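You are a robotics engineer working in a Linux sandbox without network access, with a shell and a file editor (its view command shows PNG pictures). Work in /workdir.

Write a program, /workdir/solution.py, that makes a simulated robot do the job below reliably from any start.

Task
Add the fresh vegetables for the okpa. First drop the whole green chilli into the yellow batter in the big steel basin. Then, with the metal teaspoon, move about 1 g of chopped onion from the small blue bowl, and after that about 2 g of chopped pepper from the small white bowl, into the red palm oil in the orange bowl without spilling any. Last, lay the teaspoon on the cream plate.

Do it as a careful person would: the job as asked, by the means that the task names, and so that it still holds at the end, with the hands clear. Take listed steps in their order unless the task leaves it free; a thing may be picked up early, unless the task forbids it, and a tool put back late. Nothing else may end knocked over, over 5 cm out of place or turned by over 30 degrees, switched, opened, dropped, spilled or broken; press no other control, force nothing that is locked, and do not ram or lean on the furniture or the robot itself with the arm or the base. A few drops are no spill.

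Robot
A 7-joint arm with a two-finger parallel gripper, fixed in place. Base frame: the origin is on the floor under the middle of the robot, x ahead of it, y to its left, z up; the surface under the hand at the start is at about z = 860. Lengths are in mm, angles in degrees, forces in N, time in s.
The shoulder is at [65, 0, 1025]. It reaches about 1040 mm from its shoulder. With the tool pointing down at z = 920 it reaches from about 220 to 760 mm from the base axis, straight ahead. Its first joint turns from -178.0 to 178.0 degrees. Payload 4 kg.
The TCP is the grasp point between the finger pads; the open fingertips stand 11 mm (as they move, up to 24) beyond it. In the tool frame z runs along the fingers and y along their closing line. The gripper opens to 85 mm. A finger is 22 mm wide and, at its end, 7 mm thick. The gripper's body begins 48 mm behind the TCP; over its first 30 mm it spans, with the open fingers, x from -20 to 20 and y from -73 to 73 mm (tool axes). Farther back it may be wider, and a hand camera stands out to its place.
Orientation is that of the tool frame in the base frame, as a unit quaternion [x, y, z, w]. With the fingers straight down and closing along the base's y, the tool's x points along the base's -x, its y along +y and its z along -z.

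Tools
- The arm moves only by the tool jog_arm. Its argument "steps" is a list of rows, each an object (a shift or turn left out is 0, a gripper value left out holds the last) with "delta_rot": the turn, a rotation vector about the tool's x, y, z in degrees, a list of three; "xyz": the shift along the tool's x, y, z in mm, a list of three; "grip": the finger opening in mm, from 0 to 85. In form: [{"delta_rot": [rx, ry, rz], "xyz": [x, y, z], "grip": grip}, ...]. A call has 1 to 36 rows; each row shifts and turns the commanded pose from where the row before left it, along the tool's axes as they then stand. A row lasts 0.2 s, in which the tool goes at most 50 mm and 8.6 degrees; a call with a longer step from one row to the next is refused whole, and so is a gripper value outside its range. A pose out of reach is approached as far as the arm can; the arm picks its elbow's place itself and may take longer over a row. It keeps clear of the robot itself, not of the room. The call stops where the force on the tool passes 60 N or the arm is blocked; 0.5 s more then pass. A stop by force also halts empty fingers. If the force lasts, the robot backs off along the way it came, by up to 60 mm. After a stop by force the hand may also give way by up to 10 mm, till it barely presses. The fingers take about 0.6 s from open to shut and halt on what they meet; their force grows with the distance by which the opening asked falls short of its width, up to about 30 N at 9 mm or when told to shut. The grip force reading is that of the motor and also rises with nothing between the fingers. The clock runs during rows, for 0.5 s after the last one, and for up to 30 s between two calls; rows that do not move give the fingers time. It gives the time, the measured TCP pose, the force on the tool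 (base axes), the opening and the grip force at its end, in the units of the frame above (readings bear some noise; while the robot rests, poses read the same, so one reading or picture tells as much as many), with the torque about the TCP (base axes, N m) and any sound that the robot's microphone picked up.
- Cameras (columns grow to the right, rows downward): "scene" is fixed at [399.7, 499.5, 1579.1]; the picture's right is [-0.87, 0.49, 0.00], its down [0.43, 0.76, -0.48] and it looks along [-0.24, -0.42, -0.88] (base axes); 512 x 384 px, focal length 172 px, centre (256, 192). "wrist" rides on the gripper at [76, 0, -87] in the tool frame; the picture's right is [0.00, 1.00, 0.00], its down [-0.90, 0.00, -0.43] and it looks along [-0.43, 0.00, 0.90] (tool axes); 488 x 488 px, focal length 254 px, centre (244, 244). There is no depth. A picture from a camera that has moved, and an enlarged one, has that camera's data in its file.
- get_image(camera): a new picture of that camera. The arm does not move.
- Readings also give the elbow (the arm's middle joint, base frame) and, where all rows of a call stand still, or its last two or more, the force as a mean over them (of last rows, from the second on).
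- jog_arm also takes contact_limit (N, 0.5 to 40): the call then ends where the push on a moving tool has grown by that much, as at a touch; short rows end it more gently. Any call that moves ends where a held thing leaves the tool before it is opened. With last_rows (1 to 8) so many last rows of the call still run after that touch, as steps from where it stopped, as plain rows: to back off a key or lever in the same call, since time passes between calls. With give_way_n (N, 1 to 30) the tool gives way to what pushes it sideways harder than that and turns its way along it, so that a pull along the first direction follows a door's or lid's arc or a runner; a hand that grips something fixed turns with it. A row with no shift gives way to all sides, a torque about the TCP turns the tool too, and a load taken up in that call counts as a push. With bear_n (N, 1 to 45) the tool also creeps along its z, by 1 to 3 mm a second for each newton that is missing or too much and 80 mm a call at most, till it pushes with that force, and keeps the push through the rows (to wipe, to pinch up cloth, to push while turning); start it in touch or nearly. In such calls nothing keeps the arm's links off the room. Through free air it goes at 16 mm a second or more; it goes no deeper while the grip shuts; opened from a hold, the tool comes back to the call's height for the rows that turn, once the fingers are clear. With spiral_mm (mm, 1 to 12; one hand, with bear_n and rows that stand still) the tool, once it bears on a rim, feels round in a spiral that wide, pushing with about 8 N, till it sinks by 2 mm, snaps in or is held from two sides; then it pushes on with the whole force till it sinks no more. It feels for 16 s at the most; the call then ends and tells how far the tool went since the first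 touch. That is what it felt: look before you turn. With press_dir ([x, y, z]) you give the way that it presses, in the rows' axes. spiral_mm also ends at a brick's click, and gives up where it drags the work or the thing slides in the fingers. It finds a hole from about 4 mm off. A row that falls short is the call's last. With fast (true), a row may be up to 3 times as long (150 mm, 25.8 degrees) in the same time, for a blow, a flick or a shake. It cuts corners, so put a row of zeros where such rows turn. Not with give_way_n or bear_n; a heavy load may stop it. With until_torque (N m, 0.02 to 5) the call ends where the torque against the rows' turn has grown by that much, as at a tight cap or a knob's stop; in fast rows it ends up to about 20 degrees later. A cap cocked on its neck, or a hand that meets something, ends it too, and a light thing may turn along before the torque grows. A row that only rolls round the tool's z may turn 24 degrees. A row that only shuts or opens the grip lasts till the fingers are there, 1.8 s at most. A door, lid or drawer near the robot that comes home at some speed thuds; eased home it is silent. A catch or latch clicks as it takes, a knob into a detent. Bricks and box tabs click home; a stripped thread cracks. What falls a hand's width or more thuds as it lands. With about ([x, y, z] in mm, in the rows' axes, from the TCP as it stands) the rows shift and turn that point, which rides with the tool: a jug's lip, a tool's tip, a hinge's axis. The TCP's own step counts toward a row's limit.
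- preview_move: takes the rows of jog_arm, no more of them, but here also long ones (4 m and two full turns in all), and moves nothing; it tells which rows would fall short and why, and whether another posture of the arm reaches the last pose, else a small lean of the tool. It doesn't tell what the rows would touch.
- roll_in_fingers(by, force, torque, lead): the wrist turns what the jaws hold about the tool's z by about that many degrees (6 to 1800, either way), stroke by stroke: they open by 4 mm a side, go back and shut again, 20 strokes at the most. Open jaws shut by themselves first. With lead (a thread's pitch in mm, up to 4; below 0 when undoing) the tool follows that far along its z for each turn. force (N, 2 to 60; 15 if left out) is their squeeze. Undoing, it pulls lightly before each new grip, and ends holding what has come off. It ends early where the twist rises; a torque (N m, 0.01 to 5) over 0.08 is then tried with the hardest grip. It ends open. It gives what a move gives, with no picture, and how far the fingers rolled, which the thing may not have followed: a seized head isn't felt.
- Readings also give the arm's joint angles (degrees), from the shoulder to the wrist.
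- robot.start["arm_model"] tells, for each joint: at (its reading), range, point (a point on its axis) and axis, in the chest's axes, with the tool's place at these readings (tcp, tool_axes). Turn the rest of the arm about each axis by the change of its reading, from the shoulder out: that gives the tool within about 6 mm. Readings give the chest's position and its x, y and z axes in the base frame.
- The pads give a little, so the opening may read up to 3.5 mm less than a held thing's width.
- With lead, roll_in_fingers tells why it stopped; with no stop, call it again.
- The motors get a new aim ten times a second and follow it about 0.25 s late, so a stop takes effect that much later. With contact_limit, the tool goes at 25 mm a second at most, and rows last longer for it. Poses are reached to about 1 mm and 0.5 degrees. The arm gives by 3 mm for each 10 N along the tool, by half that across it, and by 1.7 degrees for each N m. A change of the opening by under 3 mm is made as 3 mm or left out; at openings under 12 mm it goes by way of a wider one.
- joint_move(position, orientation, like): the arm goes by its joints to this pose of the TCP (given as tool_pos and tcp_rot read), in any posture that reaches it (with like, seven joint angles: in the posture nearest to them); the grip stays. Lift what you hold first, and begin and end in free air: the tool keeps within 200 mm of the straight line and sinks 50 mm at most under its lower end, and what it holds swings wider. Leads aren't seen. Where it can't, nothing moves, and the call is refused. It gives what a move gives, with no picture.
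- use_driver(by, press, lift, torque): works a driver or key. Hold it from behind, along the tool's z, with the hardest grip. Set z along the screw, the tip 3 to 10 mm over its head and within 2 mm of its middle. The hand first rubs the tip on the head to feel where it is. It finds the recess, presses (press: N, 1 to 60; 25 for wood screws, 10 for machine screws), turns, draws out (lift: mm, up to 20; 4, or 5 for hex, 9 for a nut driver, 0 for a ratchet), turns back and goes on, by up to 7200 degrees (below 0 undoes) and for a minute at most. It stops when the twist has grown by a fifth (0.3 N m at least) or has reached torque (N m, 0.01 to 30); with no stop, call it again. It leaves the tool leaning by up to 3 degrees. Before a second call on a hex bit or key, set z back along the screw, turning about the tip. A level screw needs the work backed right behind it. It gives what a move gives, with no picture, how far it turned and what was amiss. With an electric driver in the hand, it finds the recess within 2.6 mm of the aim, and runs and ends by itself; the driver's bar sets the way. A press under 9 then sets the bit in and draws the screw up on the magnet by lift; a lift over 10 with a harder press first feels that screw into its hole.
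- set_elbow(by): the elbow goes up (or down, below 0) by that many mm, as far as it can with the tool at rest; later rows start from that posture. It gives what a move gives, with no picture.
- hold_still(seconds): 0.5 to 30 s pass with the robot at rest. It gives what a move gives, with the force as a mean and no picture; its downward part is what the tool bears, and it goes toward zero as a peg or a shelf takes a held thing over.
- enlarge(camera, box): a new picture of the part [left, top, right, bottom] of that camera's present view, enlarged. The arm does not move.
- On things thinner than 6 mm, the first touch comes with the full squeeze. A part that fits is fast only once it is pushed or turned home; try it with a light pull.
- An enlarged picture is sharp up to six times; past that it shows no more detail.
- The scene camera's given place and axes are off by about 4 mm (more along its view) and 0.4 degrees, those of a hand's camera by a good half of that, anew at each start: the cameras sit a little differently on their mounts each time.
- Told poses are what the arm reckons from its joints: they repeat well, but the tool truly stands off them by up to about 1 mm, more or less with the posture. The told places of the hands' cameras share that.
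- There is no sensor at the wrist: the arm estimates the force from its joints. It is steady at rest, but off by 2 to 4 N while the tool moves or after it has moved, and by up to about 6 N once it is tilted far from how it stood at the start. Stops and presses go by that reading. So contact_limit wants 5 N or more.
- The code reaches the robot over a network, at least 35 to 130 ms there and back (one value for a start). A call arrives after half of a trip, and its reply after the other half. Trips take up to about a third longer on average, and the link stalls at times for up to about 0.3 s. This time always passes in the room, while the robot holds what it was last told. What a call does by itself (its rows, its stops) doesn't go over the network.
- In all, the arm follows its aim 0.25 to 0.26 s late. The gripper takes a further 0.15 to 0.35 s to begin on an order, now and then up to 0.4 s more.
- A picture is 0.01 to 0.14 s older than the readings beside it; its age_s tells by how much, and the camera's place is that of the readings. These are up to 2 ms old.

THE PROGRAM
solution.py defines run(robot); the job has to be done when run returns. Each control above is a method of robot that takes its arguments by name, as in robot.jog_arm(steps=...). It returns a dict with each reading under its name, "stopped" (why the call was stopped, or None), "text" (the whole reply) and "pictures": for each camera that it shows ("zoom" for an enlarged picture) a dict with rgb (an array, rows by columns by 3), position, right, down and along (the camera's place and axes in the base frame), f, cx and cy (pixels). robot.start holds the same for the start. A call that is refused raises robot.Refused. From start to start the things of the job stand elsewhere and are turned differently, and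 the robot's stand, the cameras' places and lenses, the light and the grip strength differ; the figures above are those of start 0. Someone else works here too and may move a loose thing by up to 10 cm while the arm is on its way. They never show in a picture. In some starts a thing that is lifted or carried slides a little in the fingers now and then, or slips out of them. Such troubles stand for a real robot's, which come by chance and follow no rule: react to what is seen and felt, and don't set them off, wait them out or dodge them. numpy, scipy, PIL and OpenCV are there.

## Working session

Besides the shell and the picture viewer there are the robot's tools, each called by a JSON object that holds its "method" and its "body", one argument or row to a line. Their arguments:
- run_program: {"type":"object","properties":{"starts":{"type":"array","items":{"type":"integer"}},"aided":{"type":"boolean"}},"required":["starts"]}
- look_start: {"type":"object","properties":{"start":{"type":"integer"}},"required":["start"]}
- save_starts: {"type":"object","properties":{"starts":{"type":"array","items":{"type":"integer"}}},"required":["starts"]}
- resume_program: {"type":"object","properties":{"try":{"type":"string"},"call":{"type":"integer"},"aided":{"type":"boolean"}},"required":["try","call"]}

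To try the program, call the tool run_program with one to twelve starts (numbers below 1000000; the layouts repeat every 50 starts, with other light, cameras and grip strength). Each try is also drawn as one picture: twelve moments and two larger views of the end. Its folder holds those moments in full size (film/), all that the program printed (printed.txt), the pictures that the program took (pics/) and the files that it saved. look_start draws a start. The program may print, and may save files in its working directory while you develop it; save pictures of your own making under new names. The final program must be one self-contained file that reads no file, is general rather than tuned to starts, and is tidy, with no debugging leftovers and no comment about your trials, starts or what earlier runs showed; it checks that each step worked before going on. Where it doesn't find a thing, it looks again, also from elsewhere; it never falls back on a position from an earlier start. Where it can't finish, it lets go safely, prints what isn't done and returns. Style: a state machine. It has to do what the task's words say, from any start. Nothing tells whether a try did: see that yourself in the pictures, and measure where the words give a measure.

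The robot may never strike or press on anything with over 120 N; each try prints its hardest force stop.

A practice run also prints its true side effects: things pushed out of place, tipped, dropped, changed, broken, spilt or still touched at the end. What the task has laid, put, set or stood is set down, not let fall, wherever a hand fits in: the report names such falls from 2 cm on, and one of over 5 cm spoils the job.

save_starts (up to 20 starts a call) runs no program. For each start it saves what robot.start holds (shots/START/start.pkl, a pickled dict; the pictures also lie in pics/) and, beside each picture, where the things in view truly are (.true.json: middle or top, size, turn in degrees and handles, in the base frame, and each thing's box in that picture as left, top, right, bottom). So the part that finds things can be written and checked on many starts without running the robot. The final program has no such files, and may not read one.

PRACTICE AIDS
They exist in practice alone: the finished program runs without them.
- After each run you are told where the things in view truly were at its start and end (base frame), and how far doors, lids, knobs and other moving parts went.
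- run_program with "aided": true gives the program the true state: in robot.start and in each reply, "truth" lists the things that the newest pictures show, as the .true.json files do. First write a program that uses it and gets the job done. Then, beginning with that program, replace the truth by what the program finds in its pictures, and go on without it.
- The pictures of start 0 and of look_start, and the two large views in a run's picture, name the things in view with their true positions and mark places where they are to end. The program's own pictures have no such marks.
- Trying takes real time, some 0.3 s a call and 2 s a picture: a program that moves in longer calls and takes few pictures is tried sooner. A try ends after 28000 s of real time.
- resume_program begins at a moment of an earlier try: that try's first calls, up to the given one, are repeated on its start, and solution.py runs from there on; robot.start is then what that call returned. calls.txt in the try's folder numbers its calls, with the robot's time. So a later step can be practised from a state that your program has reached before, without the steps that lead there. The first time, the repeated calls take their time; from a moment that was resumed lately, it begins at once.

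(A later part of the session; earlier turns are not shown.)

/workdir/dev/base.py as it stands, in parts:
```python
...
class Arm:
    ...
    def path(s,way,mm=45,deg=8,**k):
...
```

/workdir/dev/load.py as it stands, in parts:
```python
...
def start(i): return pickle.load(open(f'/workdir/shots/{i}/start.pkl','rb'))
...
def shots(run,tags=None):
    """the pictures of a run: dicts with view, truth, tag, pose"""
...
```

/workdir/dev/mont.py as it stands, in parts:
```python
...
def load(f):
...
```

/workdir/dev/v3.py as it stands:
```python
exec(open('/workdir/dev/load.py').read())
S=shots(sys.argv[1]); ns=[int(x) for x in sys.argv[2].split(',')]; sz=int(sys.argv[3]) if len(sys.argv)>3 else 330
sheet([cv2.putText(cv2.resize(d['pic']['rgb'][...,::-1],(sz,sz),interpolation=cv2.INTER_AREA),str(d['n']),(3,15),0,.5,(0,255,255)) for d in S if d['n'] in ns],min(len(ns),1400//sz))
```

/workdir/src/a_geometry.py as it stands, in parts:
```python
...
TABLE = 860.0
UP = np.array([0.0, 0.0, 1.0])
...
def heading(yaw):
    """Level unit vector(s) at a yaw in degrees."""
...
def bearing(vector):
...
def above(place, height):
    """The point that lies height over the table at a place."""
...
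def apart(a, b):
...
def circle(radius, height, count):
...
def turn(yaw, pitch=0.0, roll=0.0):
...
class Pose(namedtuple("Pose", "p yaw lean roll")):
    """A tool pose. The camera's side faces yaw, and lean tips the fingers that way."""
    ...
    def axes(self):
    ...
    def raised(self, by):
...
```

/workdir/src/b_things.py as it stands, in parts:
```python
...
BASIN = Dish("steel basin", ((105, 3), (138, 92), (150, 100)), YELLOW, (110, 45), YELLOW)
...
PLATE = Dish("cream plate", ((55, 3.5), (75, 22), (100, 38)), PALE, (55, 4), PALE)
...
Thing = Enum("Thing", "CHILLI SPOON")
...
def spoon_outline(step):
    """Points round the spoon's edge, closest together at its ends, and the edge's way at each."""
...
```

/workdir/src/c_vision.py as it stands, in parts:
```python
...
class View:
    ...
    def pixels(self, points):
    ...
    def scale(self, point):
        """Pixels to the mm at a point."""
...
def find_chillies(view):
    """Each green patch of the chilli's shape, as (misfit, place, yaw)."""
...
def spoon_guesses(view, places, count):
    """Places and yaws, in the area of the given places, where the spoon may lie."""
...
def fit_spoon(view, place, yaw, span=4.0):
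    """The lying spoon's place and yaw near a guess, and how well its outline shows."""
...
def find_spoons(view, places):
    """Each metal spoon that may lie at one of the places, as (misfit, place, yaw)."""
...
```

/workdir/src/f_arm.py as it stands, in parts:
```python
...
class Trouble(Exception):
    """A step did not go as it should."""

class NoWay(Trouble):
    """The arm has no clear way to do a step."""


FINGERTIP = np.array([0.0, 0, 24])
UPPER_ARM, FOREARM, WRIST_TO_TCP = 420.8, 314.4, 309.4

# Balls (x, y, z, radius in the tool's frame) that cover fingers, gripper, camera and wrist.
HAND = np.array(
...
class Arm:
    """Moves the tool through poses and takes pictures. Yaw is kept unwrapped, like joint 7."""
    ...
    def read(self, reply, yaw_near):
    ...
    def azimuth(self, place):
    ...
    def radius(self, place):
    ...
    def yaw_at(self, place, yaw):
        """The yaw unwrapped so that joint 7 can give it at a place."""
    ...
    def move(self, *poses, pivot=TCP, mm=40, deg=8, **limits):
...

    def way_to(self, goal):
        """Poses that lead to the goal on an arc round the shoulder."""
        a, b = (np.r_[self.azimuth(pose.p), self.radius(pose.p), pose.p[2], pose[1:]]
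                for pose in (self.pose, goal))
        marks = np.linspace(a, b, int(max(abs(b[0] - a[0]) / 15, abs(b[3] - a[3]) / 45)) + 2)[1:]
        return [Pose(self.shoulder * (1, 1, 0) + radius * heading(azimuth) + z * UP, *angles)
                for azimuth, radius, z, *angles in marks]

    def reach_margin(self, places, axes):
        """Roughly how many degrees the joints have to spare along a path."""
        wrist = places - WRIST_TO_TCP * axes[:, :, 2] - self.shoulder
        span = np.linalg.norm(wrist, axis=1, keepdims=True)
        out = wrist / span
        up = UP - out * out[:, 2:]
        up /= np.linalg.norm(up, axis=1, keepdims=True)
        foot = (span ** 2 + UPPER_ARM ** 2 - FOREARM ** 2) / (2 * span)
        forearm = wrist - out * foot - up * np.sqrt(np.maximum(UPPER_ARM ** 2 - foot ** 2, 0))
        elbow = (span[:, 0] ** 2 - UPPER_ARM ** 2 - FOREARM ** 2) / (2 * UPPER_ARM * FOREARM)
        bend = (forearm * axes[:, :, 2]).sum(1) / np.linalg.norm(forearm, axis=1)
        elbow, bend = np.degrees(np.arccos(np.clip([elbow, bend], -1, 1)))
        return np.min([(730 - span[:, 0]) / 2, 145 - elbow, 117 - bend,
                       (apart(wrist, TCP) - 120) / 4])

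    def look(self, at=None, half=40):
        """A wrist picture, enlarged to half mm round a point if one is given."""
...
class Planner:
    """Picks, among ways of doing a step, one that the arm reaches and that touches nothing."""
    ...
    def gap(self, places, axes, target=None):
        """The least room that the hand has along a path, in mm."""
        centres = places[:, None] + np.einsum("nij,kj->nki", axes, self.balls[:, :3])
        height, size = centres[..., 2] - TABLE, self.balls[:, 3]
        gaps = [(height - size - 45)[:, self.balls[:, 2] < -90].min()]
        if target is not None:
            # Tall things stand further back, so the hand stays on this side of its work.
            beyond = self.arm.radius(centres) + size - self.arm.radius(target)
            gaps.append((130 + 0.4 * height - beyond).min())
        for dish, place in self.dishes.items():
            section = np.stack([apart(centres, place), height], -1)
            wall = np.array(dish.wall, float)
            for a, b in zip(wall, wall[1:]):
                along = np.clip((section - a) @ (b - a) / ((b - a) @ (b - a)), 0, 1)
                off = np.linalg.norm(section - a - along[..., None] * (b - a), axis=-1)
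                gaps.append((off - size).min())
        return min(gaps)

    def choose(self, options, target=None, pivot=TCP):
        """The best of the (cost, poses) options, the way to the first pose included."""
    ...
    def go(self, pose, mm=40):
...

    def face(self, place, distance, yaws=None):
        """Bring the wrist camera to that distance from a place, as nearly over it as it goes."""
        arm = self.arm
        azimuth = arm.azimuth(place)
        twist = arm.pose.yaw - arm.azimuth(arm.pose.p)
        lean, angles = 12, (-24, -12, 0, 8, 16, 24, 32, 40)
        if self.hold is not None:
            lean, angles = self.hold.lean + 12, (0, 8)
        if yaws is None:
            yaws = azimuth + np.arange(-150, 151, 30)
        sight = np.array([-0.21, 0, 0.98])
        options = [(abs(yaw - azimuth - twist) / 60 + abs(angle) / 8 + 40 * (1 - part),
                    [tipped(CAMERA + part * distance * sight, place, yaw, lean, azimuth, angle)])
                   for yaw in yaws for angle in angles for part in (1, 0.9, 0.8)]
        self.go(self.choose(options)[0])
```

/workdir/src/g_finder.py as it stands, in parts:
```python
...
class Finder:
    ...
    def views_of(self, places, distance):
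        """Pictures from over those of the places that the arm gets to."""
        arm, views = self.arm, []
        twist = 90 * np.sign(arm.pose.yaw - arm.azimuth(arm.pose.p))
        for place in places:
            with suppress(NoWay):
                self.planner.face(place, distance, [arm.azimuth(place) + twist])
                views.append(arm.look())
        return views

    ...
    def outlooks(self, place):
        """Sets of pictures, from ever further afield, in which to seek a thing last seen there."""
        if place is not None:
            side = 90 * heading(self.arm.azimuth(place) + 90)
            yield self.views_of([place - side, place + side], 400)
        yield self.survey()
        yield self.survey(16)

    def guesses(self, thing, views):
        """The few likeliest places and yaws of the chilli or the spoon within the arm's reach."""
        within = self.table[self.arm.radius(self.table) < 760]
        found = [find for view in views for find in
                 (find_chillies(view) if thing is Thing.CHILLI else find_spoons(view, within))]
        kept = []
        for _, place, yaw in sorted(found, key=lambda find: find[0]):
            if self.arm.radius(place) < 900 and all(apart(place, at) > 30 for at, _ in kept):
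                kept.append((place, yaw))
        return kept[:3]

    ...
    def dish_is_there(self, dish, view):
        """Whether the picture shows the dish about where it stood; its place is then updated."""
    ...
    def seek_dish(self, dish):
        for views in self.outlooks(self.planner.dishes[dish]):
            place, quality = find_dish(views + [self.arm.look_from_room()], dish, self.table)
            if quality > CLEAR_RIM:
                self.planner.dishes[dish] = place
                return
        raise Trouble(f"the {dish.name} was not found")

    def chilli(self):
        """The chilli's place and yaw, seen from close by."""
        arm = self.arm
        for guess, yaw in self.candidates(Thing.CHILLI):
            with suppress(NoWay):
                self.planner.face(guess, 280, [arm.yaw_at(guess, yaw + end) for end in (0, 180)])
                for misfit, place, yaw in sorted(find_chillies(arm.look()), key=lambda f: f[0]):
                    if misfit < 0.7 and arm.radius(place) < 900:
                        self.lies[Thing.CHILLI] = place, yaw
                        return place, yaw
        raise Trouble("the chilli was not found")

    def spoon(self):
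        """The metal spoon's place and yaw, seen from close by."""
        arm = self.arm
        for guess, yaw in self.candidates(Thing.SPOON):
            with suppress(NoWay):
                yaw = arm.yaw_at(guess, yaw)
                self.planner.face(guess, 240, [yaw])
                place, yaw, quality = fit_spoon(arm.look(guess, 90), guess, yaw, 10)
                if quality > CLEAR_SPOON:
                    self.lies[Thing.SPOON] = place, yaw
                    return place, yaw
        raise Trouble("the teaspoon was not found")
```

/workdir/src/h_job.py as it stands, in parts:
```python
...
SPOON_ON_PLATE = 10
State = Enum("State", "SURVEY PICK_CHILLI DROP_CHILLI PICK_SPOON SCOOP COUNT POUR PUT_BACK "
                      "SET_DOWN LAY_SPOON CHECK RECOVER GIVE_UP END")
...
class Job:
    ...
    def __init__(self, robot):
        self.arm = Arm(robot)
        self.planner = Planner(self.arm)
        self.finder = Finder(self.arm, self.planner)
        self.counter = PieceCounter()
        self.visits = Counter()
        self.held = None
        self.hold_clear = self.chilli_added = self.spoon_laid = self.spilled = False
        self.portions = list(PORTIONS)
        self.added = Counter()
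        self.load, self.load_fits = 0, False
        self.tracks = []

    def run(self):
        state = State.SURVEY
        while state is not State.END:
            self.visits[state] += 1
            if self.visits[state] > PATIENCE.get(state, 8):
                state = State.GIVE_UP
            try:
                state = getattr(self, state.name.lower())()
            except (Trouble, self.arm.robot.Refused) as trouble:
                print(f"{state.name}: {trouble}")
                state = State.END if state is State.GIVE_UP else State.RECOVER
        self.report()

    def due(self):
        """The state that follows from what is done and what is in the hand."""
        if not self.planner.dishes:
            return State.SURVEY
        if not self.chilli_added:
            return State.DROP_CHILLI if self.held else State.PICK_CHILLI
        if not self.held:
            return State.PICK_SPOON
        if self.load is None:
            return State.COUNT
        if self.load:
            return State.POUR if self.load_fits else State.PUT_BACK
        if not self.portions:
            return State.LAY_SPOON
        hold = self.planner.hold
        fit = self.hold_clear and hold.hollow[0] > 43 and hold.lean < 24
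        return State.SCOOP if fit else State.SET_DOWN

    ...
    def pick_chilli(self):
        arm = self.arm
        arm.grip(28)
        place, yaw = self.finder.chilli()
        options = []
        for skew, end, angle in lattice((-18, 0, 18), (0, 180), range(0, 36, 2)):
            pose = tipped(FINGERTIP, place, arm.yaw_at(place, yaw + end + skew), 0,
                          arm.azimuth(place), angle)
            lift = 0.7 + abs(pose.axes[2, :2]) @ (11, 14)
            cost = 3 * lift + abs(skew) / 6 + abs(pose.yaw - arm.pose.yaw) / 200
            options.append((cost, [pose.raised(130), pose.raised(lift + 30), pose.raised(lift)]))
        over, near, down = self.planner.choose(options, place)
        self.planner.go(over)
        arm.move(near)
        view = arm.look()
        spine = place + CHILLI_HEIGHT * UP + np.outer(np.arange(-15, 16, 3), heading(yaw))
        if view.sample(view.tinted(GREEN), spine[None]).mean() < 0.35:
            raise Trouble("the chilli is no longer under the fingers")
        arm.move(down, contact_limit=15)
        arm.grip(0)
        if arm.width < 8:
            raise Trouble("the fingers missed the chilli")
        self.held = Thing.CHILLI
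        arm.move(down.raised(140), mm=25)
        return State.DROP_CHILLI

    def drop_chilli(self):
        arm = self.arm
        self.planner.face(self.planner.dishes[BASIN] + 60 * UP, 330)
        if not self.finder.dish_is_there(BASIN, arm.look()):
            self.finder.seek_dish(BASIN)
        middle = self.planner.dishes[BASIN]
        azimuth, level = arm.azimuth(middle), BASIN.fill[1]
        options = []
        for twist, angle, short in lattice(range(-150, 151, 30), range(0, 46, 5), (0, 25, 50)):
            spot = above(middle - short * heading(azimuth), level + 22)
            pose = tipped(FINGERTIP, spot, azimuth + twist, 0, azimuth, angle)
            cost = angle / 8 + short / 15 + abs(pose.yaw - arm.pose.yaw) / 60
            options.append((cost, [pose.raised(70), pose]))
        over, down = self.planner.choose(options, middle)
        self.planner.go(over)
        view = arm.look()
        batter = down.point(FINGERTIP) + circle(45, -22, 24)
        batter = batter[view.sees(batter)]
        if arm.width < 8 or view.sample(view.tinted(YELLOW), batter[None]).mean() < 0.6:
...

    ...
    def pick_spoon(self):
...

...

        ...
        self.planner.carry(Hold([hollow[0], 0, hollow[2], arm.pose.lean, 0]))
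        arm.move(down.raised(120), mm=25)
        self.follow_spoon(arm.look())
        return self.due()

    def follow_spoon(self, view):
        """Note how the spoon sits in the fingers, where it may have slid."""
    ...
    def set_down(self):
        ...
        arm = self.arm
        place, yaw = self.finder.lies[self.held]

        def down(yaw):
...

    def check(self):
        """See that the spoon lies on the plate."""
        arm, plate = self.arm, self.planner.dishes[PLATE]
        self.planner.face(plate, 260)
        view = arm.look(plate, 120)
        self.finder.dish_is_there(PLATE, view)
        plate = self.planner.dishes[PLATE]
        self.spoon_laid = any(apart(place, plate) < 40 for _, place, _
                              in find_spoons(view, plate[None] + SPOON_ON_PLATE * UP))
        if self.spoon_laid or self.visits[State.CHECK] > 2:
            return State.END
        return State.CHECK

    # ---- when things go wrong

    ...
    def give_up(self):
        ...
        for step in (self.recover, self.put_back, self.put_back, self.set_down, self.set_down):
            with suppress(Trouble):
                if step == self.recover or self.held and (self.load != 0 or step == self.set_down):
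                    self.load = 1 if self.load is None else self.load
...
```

View /workdir/runs/026_start1/film.png

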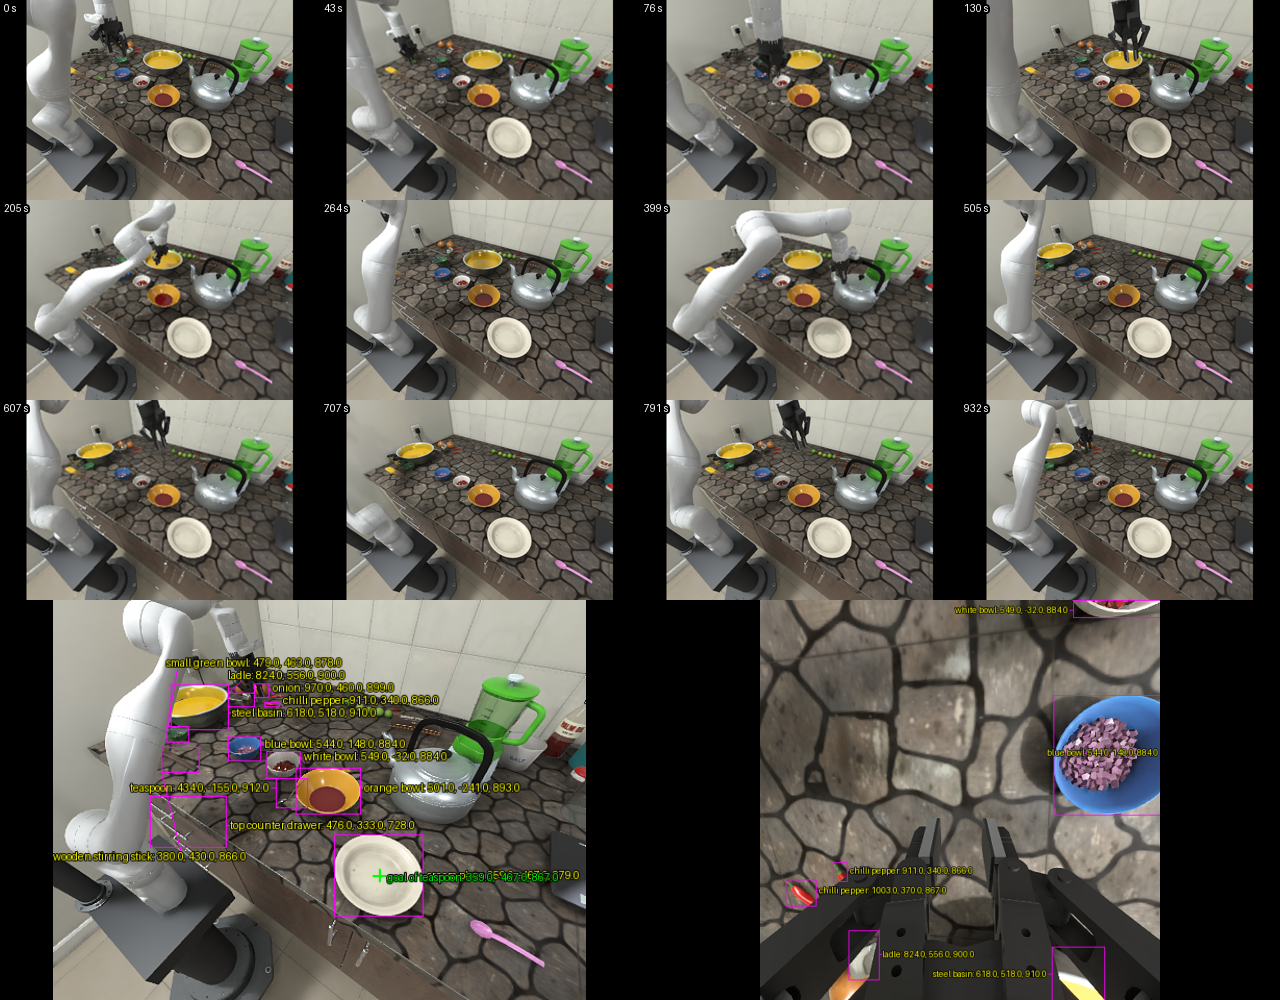

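```bash
cd /workdir && grep -n "stopped\|joint_move" runs/026_start1/log.txt | cut -c1-170; awk '/#2[5-9][0-9] |#3[0-2][0-9] /' runs/026_start1/log.txt | grep rows | cut -c1-100 | head -50; echo; sed -n '/PICK_SPOON/,$p' runs/026_start4/log.txt | grep -v "picture" | cut -c1-120 | awk 'NR<48'; tail -22 runs/026_start4/log.txt | cut -c1-120
```

```text
3:  #2 joint_move t6.5 [ -3  10   0  69   0 101  90] None
64:  #47 t65.7 rows 5 [ 372  -76 1007] 117 11 0 F [0 1 0] w 0.0 stopped in row 5: the held thing left the tool; the commanded pose is now the measured one 
95:  #71 t91.7 rows 5 [ 404 -141 1007] 118 11 0 F [1 0 1] w 0.0 stopped in row 5: the held thing left the tool; the commanded pose is now the measured one 
348:  #225 t337.8 rows 25 [ 645 -385  998] -52 19 3 F [0 3 2] w 19.9 stopped in row 4: the force on the tool passed its limit at 60 N (the readings are from after the sto
530:  #341 t537.1 rows 4 [381 657 994] -15 14 14 F [ 0 -1  2] w 26.2 stopped in row 4: the arm was blocked (hand on something outside); the commanded pose is now the meas
  #250 t370.1 rows 9 [ 526   65 1228] 104 12 -8 F [1 0 0] w 19.9  
  #253 t372.8 rows 9 [ 421  303 1226] 136 11 -8 F [0 0 1] w 19.9  
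  #257 t391.6 rows 25 [546 560 987] -44 11 24 F [0 0 0] w 19.9  
  #260 t398.6 rows 30 [ 652 -403 1002] -59 19 3 F [-2  6  6] w 22.0  
  #263 t405.5 rows 30 [552 626 978] -44 11 31 F [ 6 -8  8] w 21.7  
  #265 t409.1 rows 2 [551 625 976] -44 11 32 F [ 0 -1  3] w 26.2  
  #266 t410.7 rows 4 [544 631 998] -44 10 31 F [0 1 0] w 26.2  
  #268 t413.3 rows 2 [544 631 999] -43 10 31 F [0 1 0] w 26.2  
  #269 t414.5 rows 3 [ 544  632 1029] -43 10 31 F [0 0 0] w 26.2  
  #270 t415.3 rows 1 [ 544  631 1039] -44 10 31 F [0 0 0] w 26.2  
  #271 t416.8 rows 2 [ 544  631 1039] -44 10 31 F [ 0 -1  0] w 20.3  
  #273 t423.0 rows 27 [ 431 -190 1001] 118 11 0 F [0 0 1] w 20.3  
  #276 t425.9 rows 10 [ 337 -270 1160] 53 11 0 F [0 0 0] w 20.3  
  #279 t428.0 rows 6 [ 429 -111 1160] 81 12 0 F [0 0 1] w 20.3  
  #282 t433.8 rows 7 [ 242  -46 1000] 97 12 0 F [1 0 1] w 20.3  
  #285 t437.1 rows 12 [ 324 -391 1226] 40 11 -7 F [0 0 0] w 20.3  
  #288 t439.8 rows 9 [ 491 -192 1226] 72 11 -7 F [ 1 -1  1] w 20.3  
  #291 t442.4 rows 9 [ 526   66 1227] 104 11 -8 F [ 1 -1  0] w 20.3  
  #294 t445.1 rows 9 [ 421  302 1227] 136 11 -8 F [ 0  0 -1] w 20.3  
  #298 t461.9 rows 21 [ 602   45 1112] -12 11 -4 F [2 0 2] w 20.3  
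  #299 t466.8 rows 21 [ 598 -311 1000] -161 11 0 F [1 0 1] w 20.3  
  #302 t470.7 rows 12 [ 661 -406 1003] -67 19 4 F [-7 10 11] w 17.1  
  #304 t474.6 rows 2 [ 662 -405 1003] -67 19 4 F [1 0 1] w 25.9  
  #305 t476.1 rows 4 [ 663 -410 1021] -67 18 4 F [0 1 0] w 25.9  
  #307 t478.8 rows 2 [ 662 -410 1021] -67 18 4 F [0 1 0] w 25.9  
  #308 t480.2 rows 2 [ 663 -410 1021] -67 18 4 F [0 0 0] w 19.9  
  #310 t485.9 rows 25 [ 430 -191 1000] 118 12 0 F [1 0 0] w 19.9  
  #313 t488.9 rows 10 [ 337 -267 1161] 53 11 0 F [0 1 0] w 19.9  
  #316 t490.9 rows 6 [ 428 -112 1159] 81 11 0 F [0 1 0] w 19.9  
  #319 t497.0 rows 9 [ 324 -392 1225] 40 12 -7 F [ 1  0 -1] w 19.9  
  #322 t499.7 rows 9 [ 490 -191 1225] 72 11 -7 F [0 2 0] w 19.9  
  #325 t502.4 rows 9 [ 527   65 1227] 104 11 -8 F [ 0 -2  0] w 19.9  
  #328 t505.0 rows 9 [ 421  302 1228] 136 12 -8 F [1 0 1] w 19.9  

PICK_SPOON load 0 {}
  #37 t55.5 rows 2 [ 665  484 1019] 98 12 -21 F [-4 -1  0] w 20.0  
  #39 t60.4 rows 20 [306 204 999] -40 12 0 F [1 1 0] w 20.0  
    fit_spoon q0.81 err [-0.3 -0.8 -7. ]
  #42 t61.7 rows 2 [337 174 976] -40 11 0 F [0 0 1] w 20.0  
  #43 t62.7 rows 2 [338 176 916] -40 12 0 F [-4 -2  0] w 20.0  
    fit_spoon q0.72 err [-0.2 -0.4 -7. ]
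  #45 t64.7 rows 1 [337 176 887] -40 11 0 F [0 0 2] w 20.0  
  #46 t66.2 rows 2 [337 176 887] -40 11 0 F [0 0 3] w 7.2  
  #47 t67.7 rows 5 [337 176 976] -40 11 0 F [-2 -2  0] w 0.0 stopped in row 4: the held thing left the tool; the command
RECOVER load 0 {}
  #49 t70.7 rows 2 [337 176 976] -40 11 0 F [-2 -3  0] w 25.9  
  #50 t72.1 rows 4 [ 337  176 1006] -40 11 0 F [-2  0 -1] w 25.9  
  #51 t73.1 rows 2 [ 337  176 1040] -40 11 0 F [-1 -3 -2] w 25.9  
PICK_SPOON load 0 {}
  #52 t74.3 rows 2 [ 337  176 1039] -40 11 0 F [-1 -3 -2] w 20.0  
  #54 t75.4 rows 2 [295 213 999] -40 12 0 F [-2 -2  1] w 20.0  
    fit_spoon q0.82 err [-1.1 -0.9 -7. ]
  #57 t76.6 rows 2 [331 182 977] -41 11 0 F [-2  0  0] w 20.0  
  #58 t77.6 rows 2 [330 183 916] -42 11 0 F [-4  0  2] w 20.0  
    fit_spoon q0.77 err [-0.8  0.1 -7. ]
  #60 t79.7 rows 1 [329 183 886] -42 11 0 F [-2  1  1] w 20.0  
  #61 t81.3 rows 2 [329 183 886] -42 12 0 F [-3 -1  0] w 7.2  
  #62 t83.1 rows 5 [ 330  183 1007] -41 11 0 F [-3 -1 -1] w 7.2  
    fit_hold #63 [55  0 29 12  0] q0.76 depth 18 | err [ 0  0 -1] pitch 0/5
SCOOP load 0 {}
  #65 t86.5 rows 11 [285 457 988] -44 12 0 F [-3 -2  0] w 7.2  
  #66 t87.7 rows 3 [286 456 954] -44 12 0 F [-2  0  1] w 7.2  
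    fit_hold #67 [55  0 29 13  0] q0.72 depth 18 | err [ 0  1 -1] pitch 0/5
    rim blue bowl 0.86 [-1.1 -0.3]
  #68 t90.3 rows 8 [309 429 959] -44 -36 0 F [ 1 -2  0] w 7.2  
  #69 t96.1 rows 26 [291 446 961] -44 24 0 F [-2  0 -1] w 7.2  
COUNT load None {}
    fit_hold #70 [55  0 29 13  0] q0.68 depth 18 | err [ 0  0 -1] pitch -12/13
  #72 t99.0 rows 9 [290 448 983] -44 26 0 F [-2  0 -2] w 7.2  
    fit_hold #73 [55  0 31 14  0] q0.61 depth 19 | err [0 0 1] pitch -13/15
POUR load 6.0 {}
  #76 t102.5 rows 12 [561 246 973] -61 27 0 F [-2  2  0] w 6.8  
  #77 t103.7 rows 3 [558 254 968] -61 14 0 F [ 0 -1 -1] w 6.8  
    fit_hold #78 [53  0 30 14  0] q0.70 depth 17 | err [ 1  0 -1] pitch 0/3
    rim orange bowl 0.95 [-0.3  1.1]
  #79 t107.9 rows 16 [589 193 992] -61 -61 0 F [ 0 -1 -2] w 6.8  
  #80 t110.7 rows 11 [561 244 994] -60 14 0 F [-2  1  1] w 6.8  
    fit_hold #81 [50  0 32 16  0] q0.69 depth 17 | err [ 1  1 -2] pitch 2/4
SCOOP load 0 {'onion': 6.0}
  #84 t113.5 rows 8 [419 365 988] -62 16 0 F [ 0 -1  0] w 6.5  
  #85 t114.7 rows 3 [420 365 953] -62 16 0 F [-3 -1  2] w 6.5  
  #170 picture
    rim cream plate 0.93 [-0.9  0.6]
    fit_spoon q0.43 err [ 4.7  3.2 -6. ]
    fit_spoon q0.26 err [-3.6 -1.  -6. ]
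    fit_spoon q0.17 err [-75.5  45.1  -6. ]
    fit_spoon q0.12 err [63.2 13.7 -6. ]
CHECK load 0 {'onion': 6.0, 'pepper': 18.0}
  #172 t232.0 rows 1 [ 672  -58 1019] -70 12 0 F [-2 -1 -2] w 20.9  
  #173 picture
    rim cream plate 0.93 [-0.5  0.5]
    fit_spoon q0.45 err [ 3.9  2.8 -6. ]
    fit_spoon q0.29 err [-3.7 -1.6 -6. ]
    fit_spoon q0.28 err [-63.   52.1  -6. ]
    fit_spoon q0.05 err [ 72.4 -45.3  -6. ]
CHECK load 0 {'onion': 6.0, 'pepper': 18.0}
  #175 t233.5 rows 1 [ 671  -58 1020] -70 11 0 F [-3  0  0] w 20.9  
  #176 picture
    rim cream plate 0.93 [-0.4  0.4]
    fit_spoon q0.44 err [ 4.9  3.4 -6. ]
    fit_spoon q0.29 err [-2.5 -1.3 -6. ]
    fit_spoon q0.18 err [-74.7  45.3  -6. ]
    fit_spoon q0.04 err [ 74.5 -47.9  -6. ]
```

```bash
cd /workdir && cat > dev/tall.py <<'E'
exec(open('/workdir/dev/load.py').read())
import os
from collections import defaultdict
D=defaultdict(list)
for i in range(35):
    if not os.path.exists(f'shots/{i}/start.pkl'): continue
    s=start(i); sh=np.array(s["arm_model"]["point"][0])*(1,1,0)+s["chest position"]
    for c in ('scene','wrist'):
        for t in json.load(open(f'/workdir/shots/{i}/pics/000_{c}.true.json'))['things']:
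            if 'centre' in t and 'size' in t:
                cc=np.array(t['centre']); sz=np.array(t['size']); D[t['name']].append((i,apart(cc,sh),cc[2]+sz[2]/2-TABLE,*sz))
for n,v in sorted(D.items(),key=lambda kv:min(x[1] for x in kv[1])):
    v=np.array(v)
    if v[:,1].min()<1000 and v[:,2].max()>0: print('%-26s n%3d r %4.0f %4.0f %4.0f top %4.0f size'%(n,len(set(v[:,0])),v[:,1].min(),np.median(v[:,1]),v[:,1].max(),v[:,2].max()),np.round(v[0,3:]))
E
python dev/tall.py
```

```text
blue bowl                  n 35 r  229  503  673 top   48 size [116. 116.  49.]
teaspoon                   n 35 r  246  343  455 top   14 size [140.  29.  14.]
white bowl                 n 35 r  297  518  585 top   48 size [116. 116.  49.]
orange bowl                n 35 r  349  545  592 top   66 size [188. 188.  67.]
chilli pepper              n 34 r  441  648  765 top   14 size [75. 15. 16.]
cream plate                n 35 r  507  595  678 top   38 size [202. 202.  38.]
wooden stirring stick      n  8 r  508  612  682 top   12 size [400.  48.  13.]
small green bowl           n  1 r  666  666  666 top   36 size [84. 84. 35.]
okpa tin                   n  1 r  688  688  688 top   62 size [73. 73. 62.]
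steel basin                n 35 r  737  837  889 top  100 size [302. 302. 100.]
```

```bash
cd /workdir && cat > dev/tall.py <<'E'
exec(open('/workdir/dev/load.py').read())
from collections import defaultdict
D=defaultdict(list); sh=np.array([65,0,0.])
for g in glob.glob('runs/019*/v*.pkl')+glob.glob('runs/02[0-5]*/v*.pkl'):
    d=pickle.load(open(g,'rb'))
    for t in d.get('truth') or []:
        if 'centre' in t and 'size' in t:
            cc=np.array(t['centre']); sz=np.array(t['size']); D[t['name']].append((int(g.split('start')[1].split('/')[0]),apart(cc,sh),cc[2]+sz[2]/2-TABLE,*sz))
for n,v in sorted(D.items(),key=lambda kv:min(x[1] for x in kv[1])):
    v=np.array(v)
    if v[:,1].min()<1000 and v[:,2].max()>70: print('%-26s n%3d r %4.0f %4.0f %4.0f top %4.0f size'%(n,len(set(v[:,0])),v[:,1].min(),np.median(v[:,1]),v[:,1].max(),v[:,2].max()),np.round(v[0,3:]))
E
python dev/tall.py; python dev/v3.py runs/026_start4 170,176 450;  cp dev/m.png dev/m2.png; python dev/v3.py runs/026_start1 55,79,82,85 350
```

```text
teaspoon                   n 14 r  241  440  637 top  152 size [140.  29.  14.]
chilli pepper              n 14 r  439  746 1013 top  274 size [75. 15. 16.]
aluminium kettle           n  6 r  729  831  854 top  252 size [331. 249. 253.]
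steel basin                n 14 r  741  781  884 top  100 size [302. 302. 100.]
kettle lid                 n 11 r  742  835  865 top  169 size [158. 158.  50.]
ladle                      n  9 r  828  870 1022 top   88 size [309.  82.  87.]
```

View /workdir/dev/m2.png

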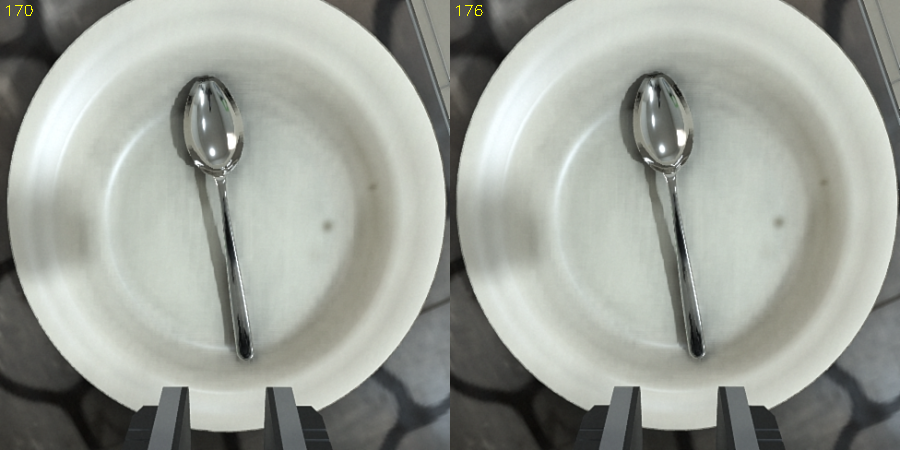

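View /workdir/dev/m.png

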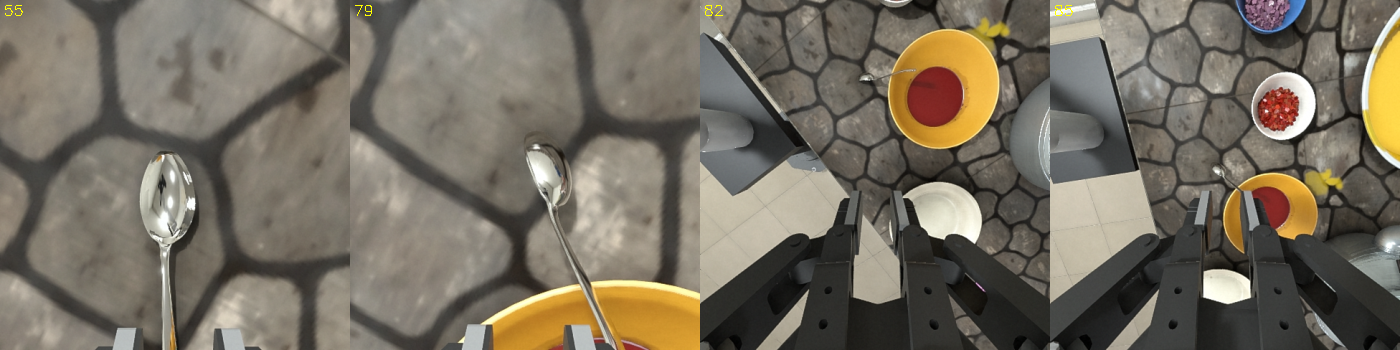

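```bash
cd /workdir && cat > dev/t9.py <<'E'
exec(open('/workdir/dev/load.py').read())
for run,ns in (('runs/026_start1',(40,55,64,68,79)),('runs/026_start4',(40,55,170))):
    for n in ns:
        d=pickle.load(open(run+'/v%03d.pkl'%n,'rb')); print(run,n,[t for t in d['truth'] if t['name']=='teaspoon'])
E
python dev/t9.py
```

```text
runs/026_start1 40 [{'name': 'teaspoon', 'centre': [367.0, -66.0, 867.0], 'size': [140.0, 29.0, 14.0], 'yaw': 118.0, 'tilt': 0, 'foot_top_z': [860.0, 874.0], 'handles': [[376.0, -83.0, 867.0]]}]
runs/026_start1 55 [{'name': 'teaspoon', 'centre': [396.0, -129.0, 867.0], 'size': [140.0, 29.0, 14.0], 'yaw': 118.0, 'tilt': 13, 'foot_top_z': [857.0, 878.0], 'handles': [[405.0, -146.0, 867.0]]}]
runs/026_start1 64 [{'name': 'teaspoon', 'centre': [396.0, -129.0, 867.0], 'size': [140.0, 29.0, 14.0], 'yaw': 118.0, 'tilt': 13, 'foot_top_z': [857.0, 878.0], 'handles': [[405.0, -146.0, 867.0]]}]
runs/026_start1 68 [{'name': 'teaspoon', 'centre': [396.0, -129.0, 867.0], 'size': [140.0, 29.0, 14.0], 'yaw': 118.0, 'tilt': 13, 'foot_top_z': [857.0, 878.0], 'handles': [[405.0, -146.0, 867.0]]}]
runs/026_start1 79 [{'name': 'teaspoon', 'centre': [434.0, -155.0, 912.0], 'size': [140.0, 29.0, 14.0], 'yaw': 132.0, 'tilt': 115, 'foot_top_z': [852.0, 972.0], 'handles': [[443.0, -165.0, 926.0]]}]
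runs/026_start4 40 [{'name': 'teaspoon', 'centre': [347.0, 168.0, 867.0], 'size': [140.0, 29.0, 14.0], 'yaw': -41.0, 'tilt': 0, 'foot_top_z': [860.0, 874.0], 'handles': [[332.0, 180.0, 867.0]]}]
runs/026_start4 55 [{'name': 'teaspoon', 'centre': [340.0, 175.0, 867.0], 'size': [140.0, 29.0, 14.0], 'yaw': -42.0, 'tilt': 5, 'foot_top_z': [859.0, 875.0], 'handles': [[325.0, 188.0, 867.0]]}]
runs/026_start4 170 [{'name': 'teaspoon', 'centre': [690.0, -111.0, 876.0], 'size': [140.0, 29.0, 14.0], 'yaw': -61.0, 'tilt': 3, 'foot_top_z': [865.0, 887.0], 'handles': [[681.0, -94.0, 877.0]]}]
```

```bash
cd /workdir && cat > dev/t9.py <<'E'
exec(open('/workdir/dev/load.py').read())
d=[d for d in shots('runs/026_start4') if d['n']==170][0]; v=d['view']; t=d['T']['teaspoon']
im=np.ascontiguousarray(cv2.resize(v.rgb[...,::-1],None,fx=1.5,fy=1.5))
pl=np.array(t['centre'])-7*UP
for span in (4,10):
    p,y,q=fit_spoon(v,pl,t['yaw'],span); print(p-pl,y,q)
print(v.rgb.shape,v.scale(pl))
for P,Y,c in ((pl,t['yaw'],(0,255,0)),(p,y,(0,0,255))):
    for u in v.pixels(P+spoon_outline(2)[0]@turn(Y).T): cv2.circle(im,tuple((u*1.5).astype(int)),1,c,-1)
print(spoon_guesses(v,above(pl,10)[None],4))
cv2.imwrite('dev/m.png',im[60:640,200:520])
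E
python dev/t9.py
```

```text
[-0.45944286  0.60408848  0.        ] -61.19665150872398 0.6429198748063073
[-0.44937948  0.59399854  0.        ] -61.21450158972783 0.6424886938488209
(488, 488, 3) 2.04732620640636
[(array([ 700., -107.,  870.]), np.float64(295.0)), (array([ 684., -111.,  870.]), np.float64(115.0)), (array([618., -71., 870.]), np.float64(50.0)), (array([ 752., -101.,  870.]), np.float64(265.0))]
```

View /workdir/dev/m.png

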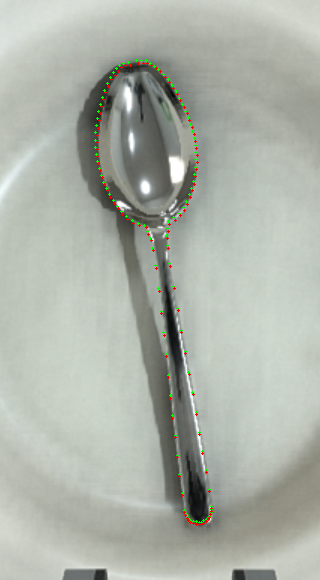

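```bash
cd /workdir && python - <<'E'
p='src/f_arm.py'; s=open(p).read()
s=s.replace('''class NoWay(Trouble):
    """The arm has no clear way to do a step."""
''','''class NoWay(Trouble):
    """The arm has no clear way to do a step."""


class Missing(Trouble):
    """A thing was sought from all sides and not found."""
''')
s=s.replace('''FINGERTIP = np.array([0.0, 0, 24])
''','''FINGERTIP = np.array([0.0, 0, 24])
# Tall things stand only beyond this distance from the shoulder, and no higher than this.
NEAR_ZONE, TALL = 560, 262
''')
a=s.index('    def way_to(self, goal):'); b=s.index('    def reach_margin')
s=s[:a]+'''    def way_to(self, goal):
        """Poses that lead to the goal on an arc round the shoulder, within the near zone."""
        a, b = (np.r_[self.azimuth(pose.p), self.radius(pose.p), pose.p[2], pose[1:]]
                for pose in (self.pose, goal))
        swing = abs(b[0] - a[0])
        marks = np.linspace(a, b, int(max(swing / 8, abs(b[3] - a[3]) / 45)) + 2)[1:]
        if swing > 12:
            marks[:-1, 1] = np.minimum(marks[:-1, 1], NEAR_ZONE)
        return [Pose(self.shoulder * (1, 1, 0) + radius * heading(azimuth) + z * UP, *angles)
                for azimuth, radius, z, *angles in marks]

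'''+s[b:]
a=s.index('        if target is not None:'); b=s.index('        for dish, place in self.dishes.items():')
s=s[:a]+'''        outermost = self.arm.radius(centres) + size
        if target is ANYWHERE:
            gaps.append(np.maximum(height - size - TALL, NEAR_ZONE + 0.3 * height - outermost).min())
        elif target is not None:
            gaps.append((self.arm.radius(target) + 130 + 0.4 * height - outermost).min())
'''+s[b:]
s=s.replace('''        """The least room that the hand has along a path, in mm."""''','''        """The least room that the hand has along a path, in mm. It has to keep from the table,
        from the dishes, and from the tall things that may stand behind its target."""''')
s=s.replace("NEAR_ZONE, TALL = 560, 262\n","NEAR_ZONE, TALL = 560, 262\nANYWHERE = object()\n")
s=s.replace('''    def face(self, place, distance, yaws=None):
        """Bring the wrist camera to that distance from a place, as nearly over it as it goes."""''','''    def face(self, place, yaws=None, distance=410):
        """Bring the wrist camera to that distance from a place, as nearly over it as it goes."""''')
s=s.replace("self.go(self.choose(options)[0])","self.go(self.choose(options, ANYWHERE)[0])")
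s=s.replace("for part in (1, 0.9, 0.8)]","for part in (1, 0.9, 0.8, 0.7)]")
open(p,'w').write(s)

p='src/g_finder.py'; s=open(p).read()
s=s.replace("self.planner.face(place, distance, [arm.azimuth(place) + twist])","self.planner.face(place, [arm.azimuth(place) + twist], distance)")
s=s.replace("[place - side, place + side], 400)","[place - side, place + side], 410)")
s=s.replace("self.planner.face(guess, 280, [arm","self.planner.face(guess, [arm")
s=s.replace("self.planner.face(guess, 240, [yaw])","self.planner.face(guess, [yaw])")
s=s.replace("for misfit, place, yaw in sorted(find_chillies(arm.look()), key=lambda f: f[0]):","found = find_chillies(arm.look(guess, 170))\n                for misfit, place, yaw in sorted(found, key=lambda find: find[0]):")
s=s.replace('raise Trouble(f"the {dish.name} was not found")','raise Missing(f"the {dish.name} was not found")').replace('raise Trouble("the chilli was not','raise Missing("the chilli was not').replace('raise Trouble("the teaspoon was not','raise Missing("the teaspoon was not')
s=s.replace('''        within = self.table[self.arm.radius(self.table) < 760]
        found = [find for view in views for find in
                 (find_chillies(view) if thing is Thing.CHILLI else find_spoons(view, within))]
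        kept = []
        for _, place, yaw in sorted(found, key=lambda find: find[0]):
            if self.arm.radius(place) < 900 and''','''        limit = 900 if thing is Thing.CHILLI else 720
        within = self.table[self.arm.radius(self.table) < limit]
        found = [find for view in views for find in
                 (find_chillies(view) if thing is Thing.CHILLI else find_spoons(view, within))]
        kept = []
        for _, place, yaw in sorted(found, key=lambda find: find[0]):
            if self.arm.radius(place) < limit and''')
open(p,'w').write(s)

p='src/h_job.py'; s=open(p).read()
s=s.replace("self.planner.face(self.planner.dishes[BASIN] + 60 * UP, 330)","self.planner.face(self.planner.dishes[BASIN] + 60 * UP)")
s=s.replace('''                state = State.END if state is State.GIVE_UP else State.RECOVER''','''                state = State.GIVE_UP if isinstance(trouble, Missing) else State.RECOVER''')
s=s.replace('''        arm.move(down.raised(120), mm=25)
        self.follow_spoon(arm.look())
        return self.due()
''','''        self.homes.setdefault(Thing.SPOON, (place, yaw))
        free = down._replace(p=down.p + 5 * UP + self.way_from_under_rims(place, yaw))
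        arm.move(free, free.raised(115), mm=20)
        self.follow_spoon(arm.look())
        return self.due()

    def way_from_under_rims(self, place, yaw):
        """The shift that brings the lying spoon out from under the rims of the dishes."""
        shift = np.zeros(3)
        for dish, middle in self.planner.dishes.items():
            for along in (-70, 70, -35, 35, 0):
                out = (place + shift + along * heading(yaw) - middle) * (1, 1, 0)
                shift += max(dish.wall[-1][0] + 18 - np.linalg.norm(out), 0) * heading(bearing(out))
        return shift
''')
s=s.replace('''        self.held = Thing.CHILLI
''','''        self.held = Thing.CHILLI
        self.homes.setdefault(Thing.CHILLI, (place, yaw))
''')
s=s.replace("        self.held = None\n        self.hold_clear = self.chilli","        self.held, self.homes = None, {}\n        self.hold_clear = self.chilli")
s=s.replace("place, yaw = self.finder.lies[self.held]","place, yaw = self.homes[self.held]")
a=s.index('    def check(self):'); b=s.index('    # ---- when things go wrong')
s=s[:a]+'''    def check(self):
        """See that the spoon lies on the plate, from one side after another."""
        arm, plate = self.arm, self.planner.dishes[PLATE]
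        sides = self.yaw + np.array([0, -30, 30]) + 50 * (self.visits[State.CHECK] - 1)
        self.planner.face(plate, [arm.yaw_at(plate, side) for side in sides])
        view = arm.look(plate, 125)
        place, _, quality = fit_spoon(view, plate + SPOON_ON_PLATE * UP, self.yaw, 14)
        self.spoon_laid = (quality > 0.4 and self.finder.dish_is_there(PLATE, view)
                           and apart(place, self.planner.dishes[PLATE]) < 30)
        return State.END if self.spoon_laid or self.visits[State.CHECK] > 2 else State.CHECK

'''+s[b:]
s=s.replace('''        if not self.held:
            return State.PICK_SPOON
''','''        if not self.held:
            return State.CHECK if self.visits[State.CHECK] else State.PICK_SPOON
''')
s=s.replace("            with suppress(Trouble):\n                if step ==","            with suppress(Trouble, self.arm.robot.Refused):\n                if step ==")
open(p,'w').write(s)
E
cat > dev/t9.py <<'E'
exec(open('/workdir/dev/load.py').read())
class R:
    start=start(1); Refused=Exception
    def preview_move(s,**k): return ''
arm=Arm(R()); pl=Planner(arm); res=[]
pl.go=lambda p: res.append(p)
for r in (230,300,450,560,640,700,765,830,890):
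    row=[]
    for tw in (None,0,45,90,135,180):
        place=above(arm.shoulder+r*heading(20.),0); res.clear()
        try:
            pl.face(place,None if tw is None else [20.+tw]); p=res[0]; row.append('r%3.0f h%3.0f t%2.0f'%(arm.radius(p.p),p.p[2]-TABLE,np.degrees(np.arccos(-p.axes[2,2]))))
        except NoWay: row.append('none'.ljust(13))
    print(r,' | '.join(row))
E
python dev/t9.py
```

```text
230 r280 h310 t12 | r240 h315 t 0 | r195 h310 t12 | r237 h310 t12 | r272 h310 t12 | r286 h310 t12
300 r349 h310 t12 | r244 h310 t12 | r264 h310 t12 | r305 h310 t12 | r342 h310 t12 | r356 h310 t12
450 r453 h310 t12 | r394 h310 t12 | r413 h310 t12 | r453 h310 t12 | r447 h312 t 8 | r462 h315 t 4
560 r534 h310 t12 | r504 h310 t12 | r522 h310 t12 | r519 h307 t14 | r513 h309 t11 | r528 h313 t 4
640 r593 h310 t12 | r584 h310 t12 | r602 h310 t12 | r599 h307 t14 | r593 h309 t11 | r565 h306 t12
700 r631 h303 t17 | r602 h299 t20 | r619 h302 t19 | r616 h298 t20 | r611 h299 t18 | r625 h306 t12
765 r675 h300 t19 | r667 h299 t20 | r604 h268 t33 | r600 h263 t34 | r599 h263 t32 | r608 h273 t28
830 r588 h202 t52 | r588 h202 t52 | r707 h287 t26 | none          | none          | none         
890 none          | none          | none          | none          | none          | none         
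```

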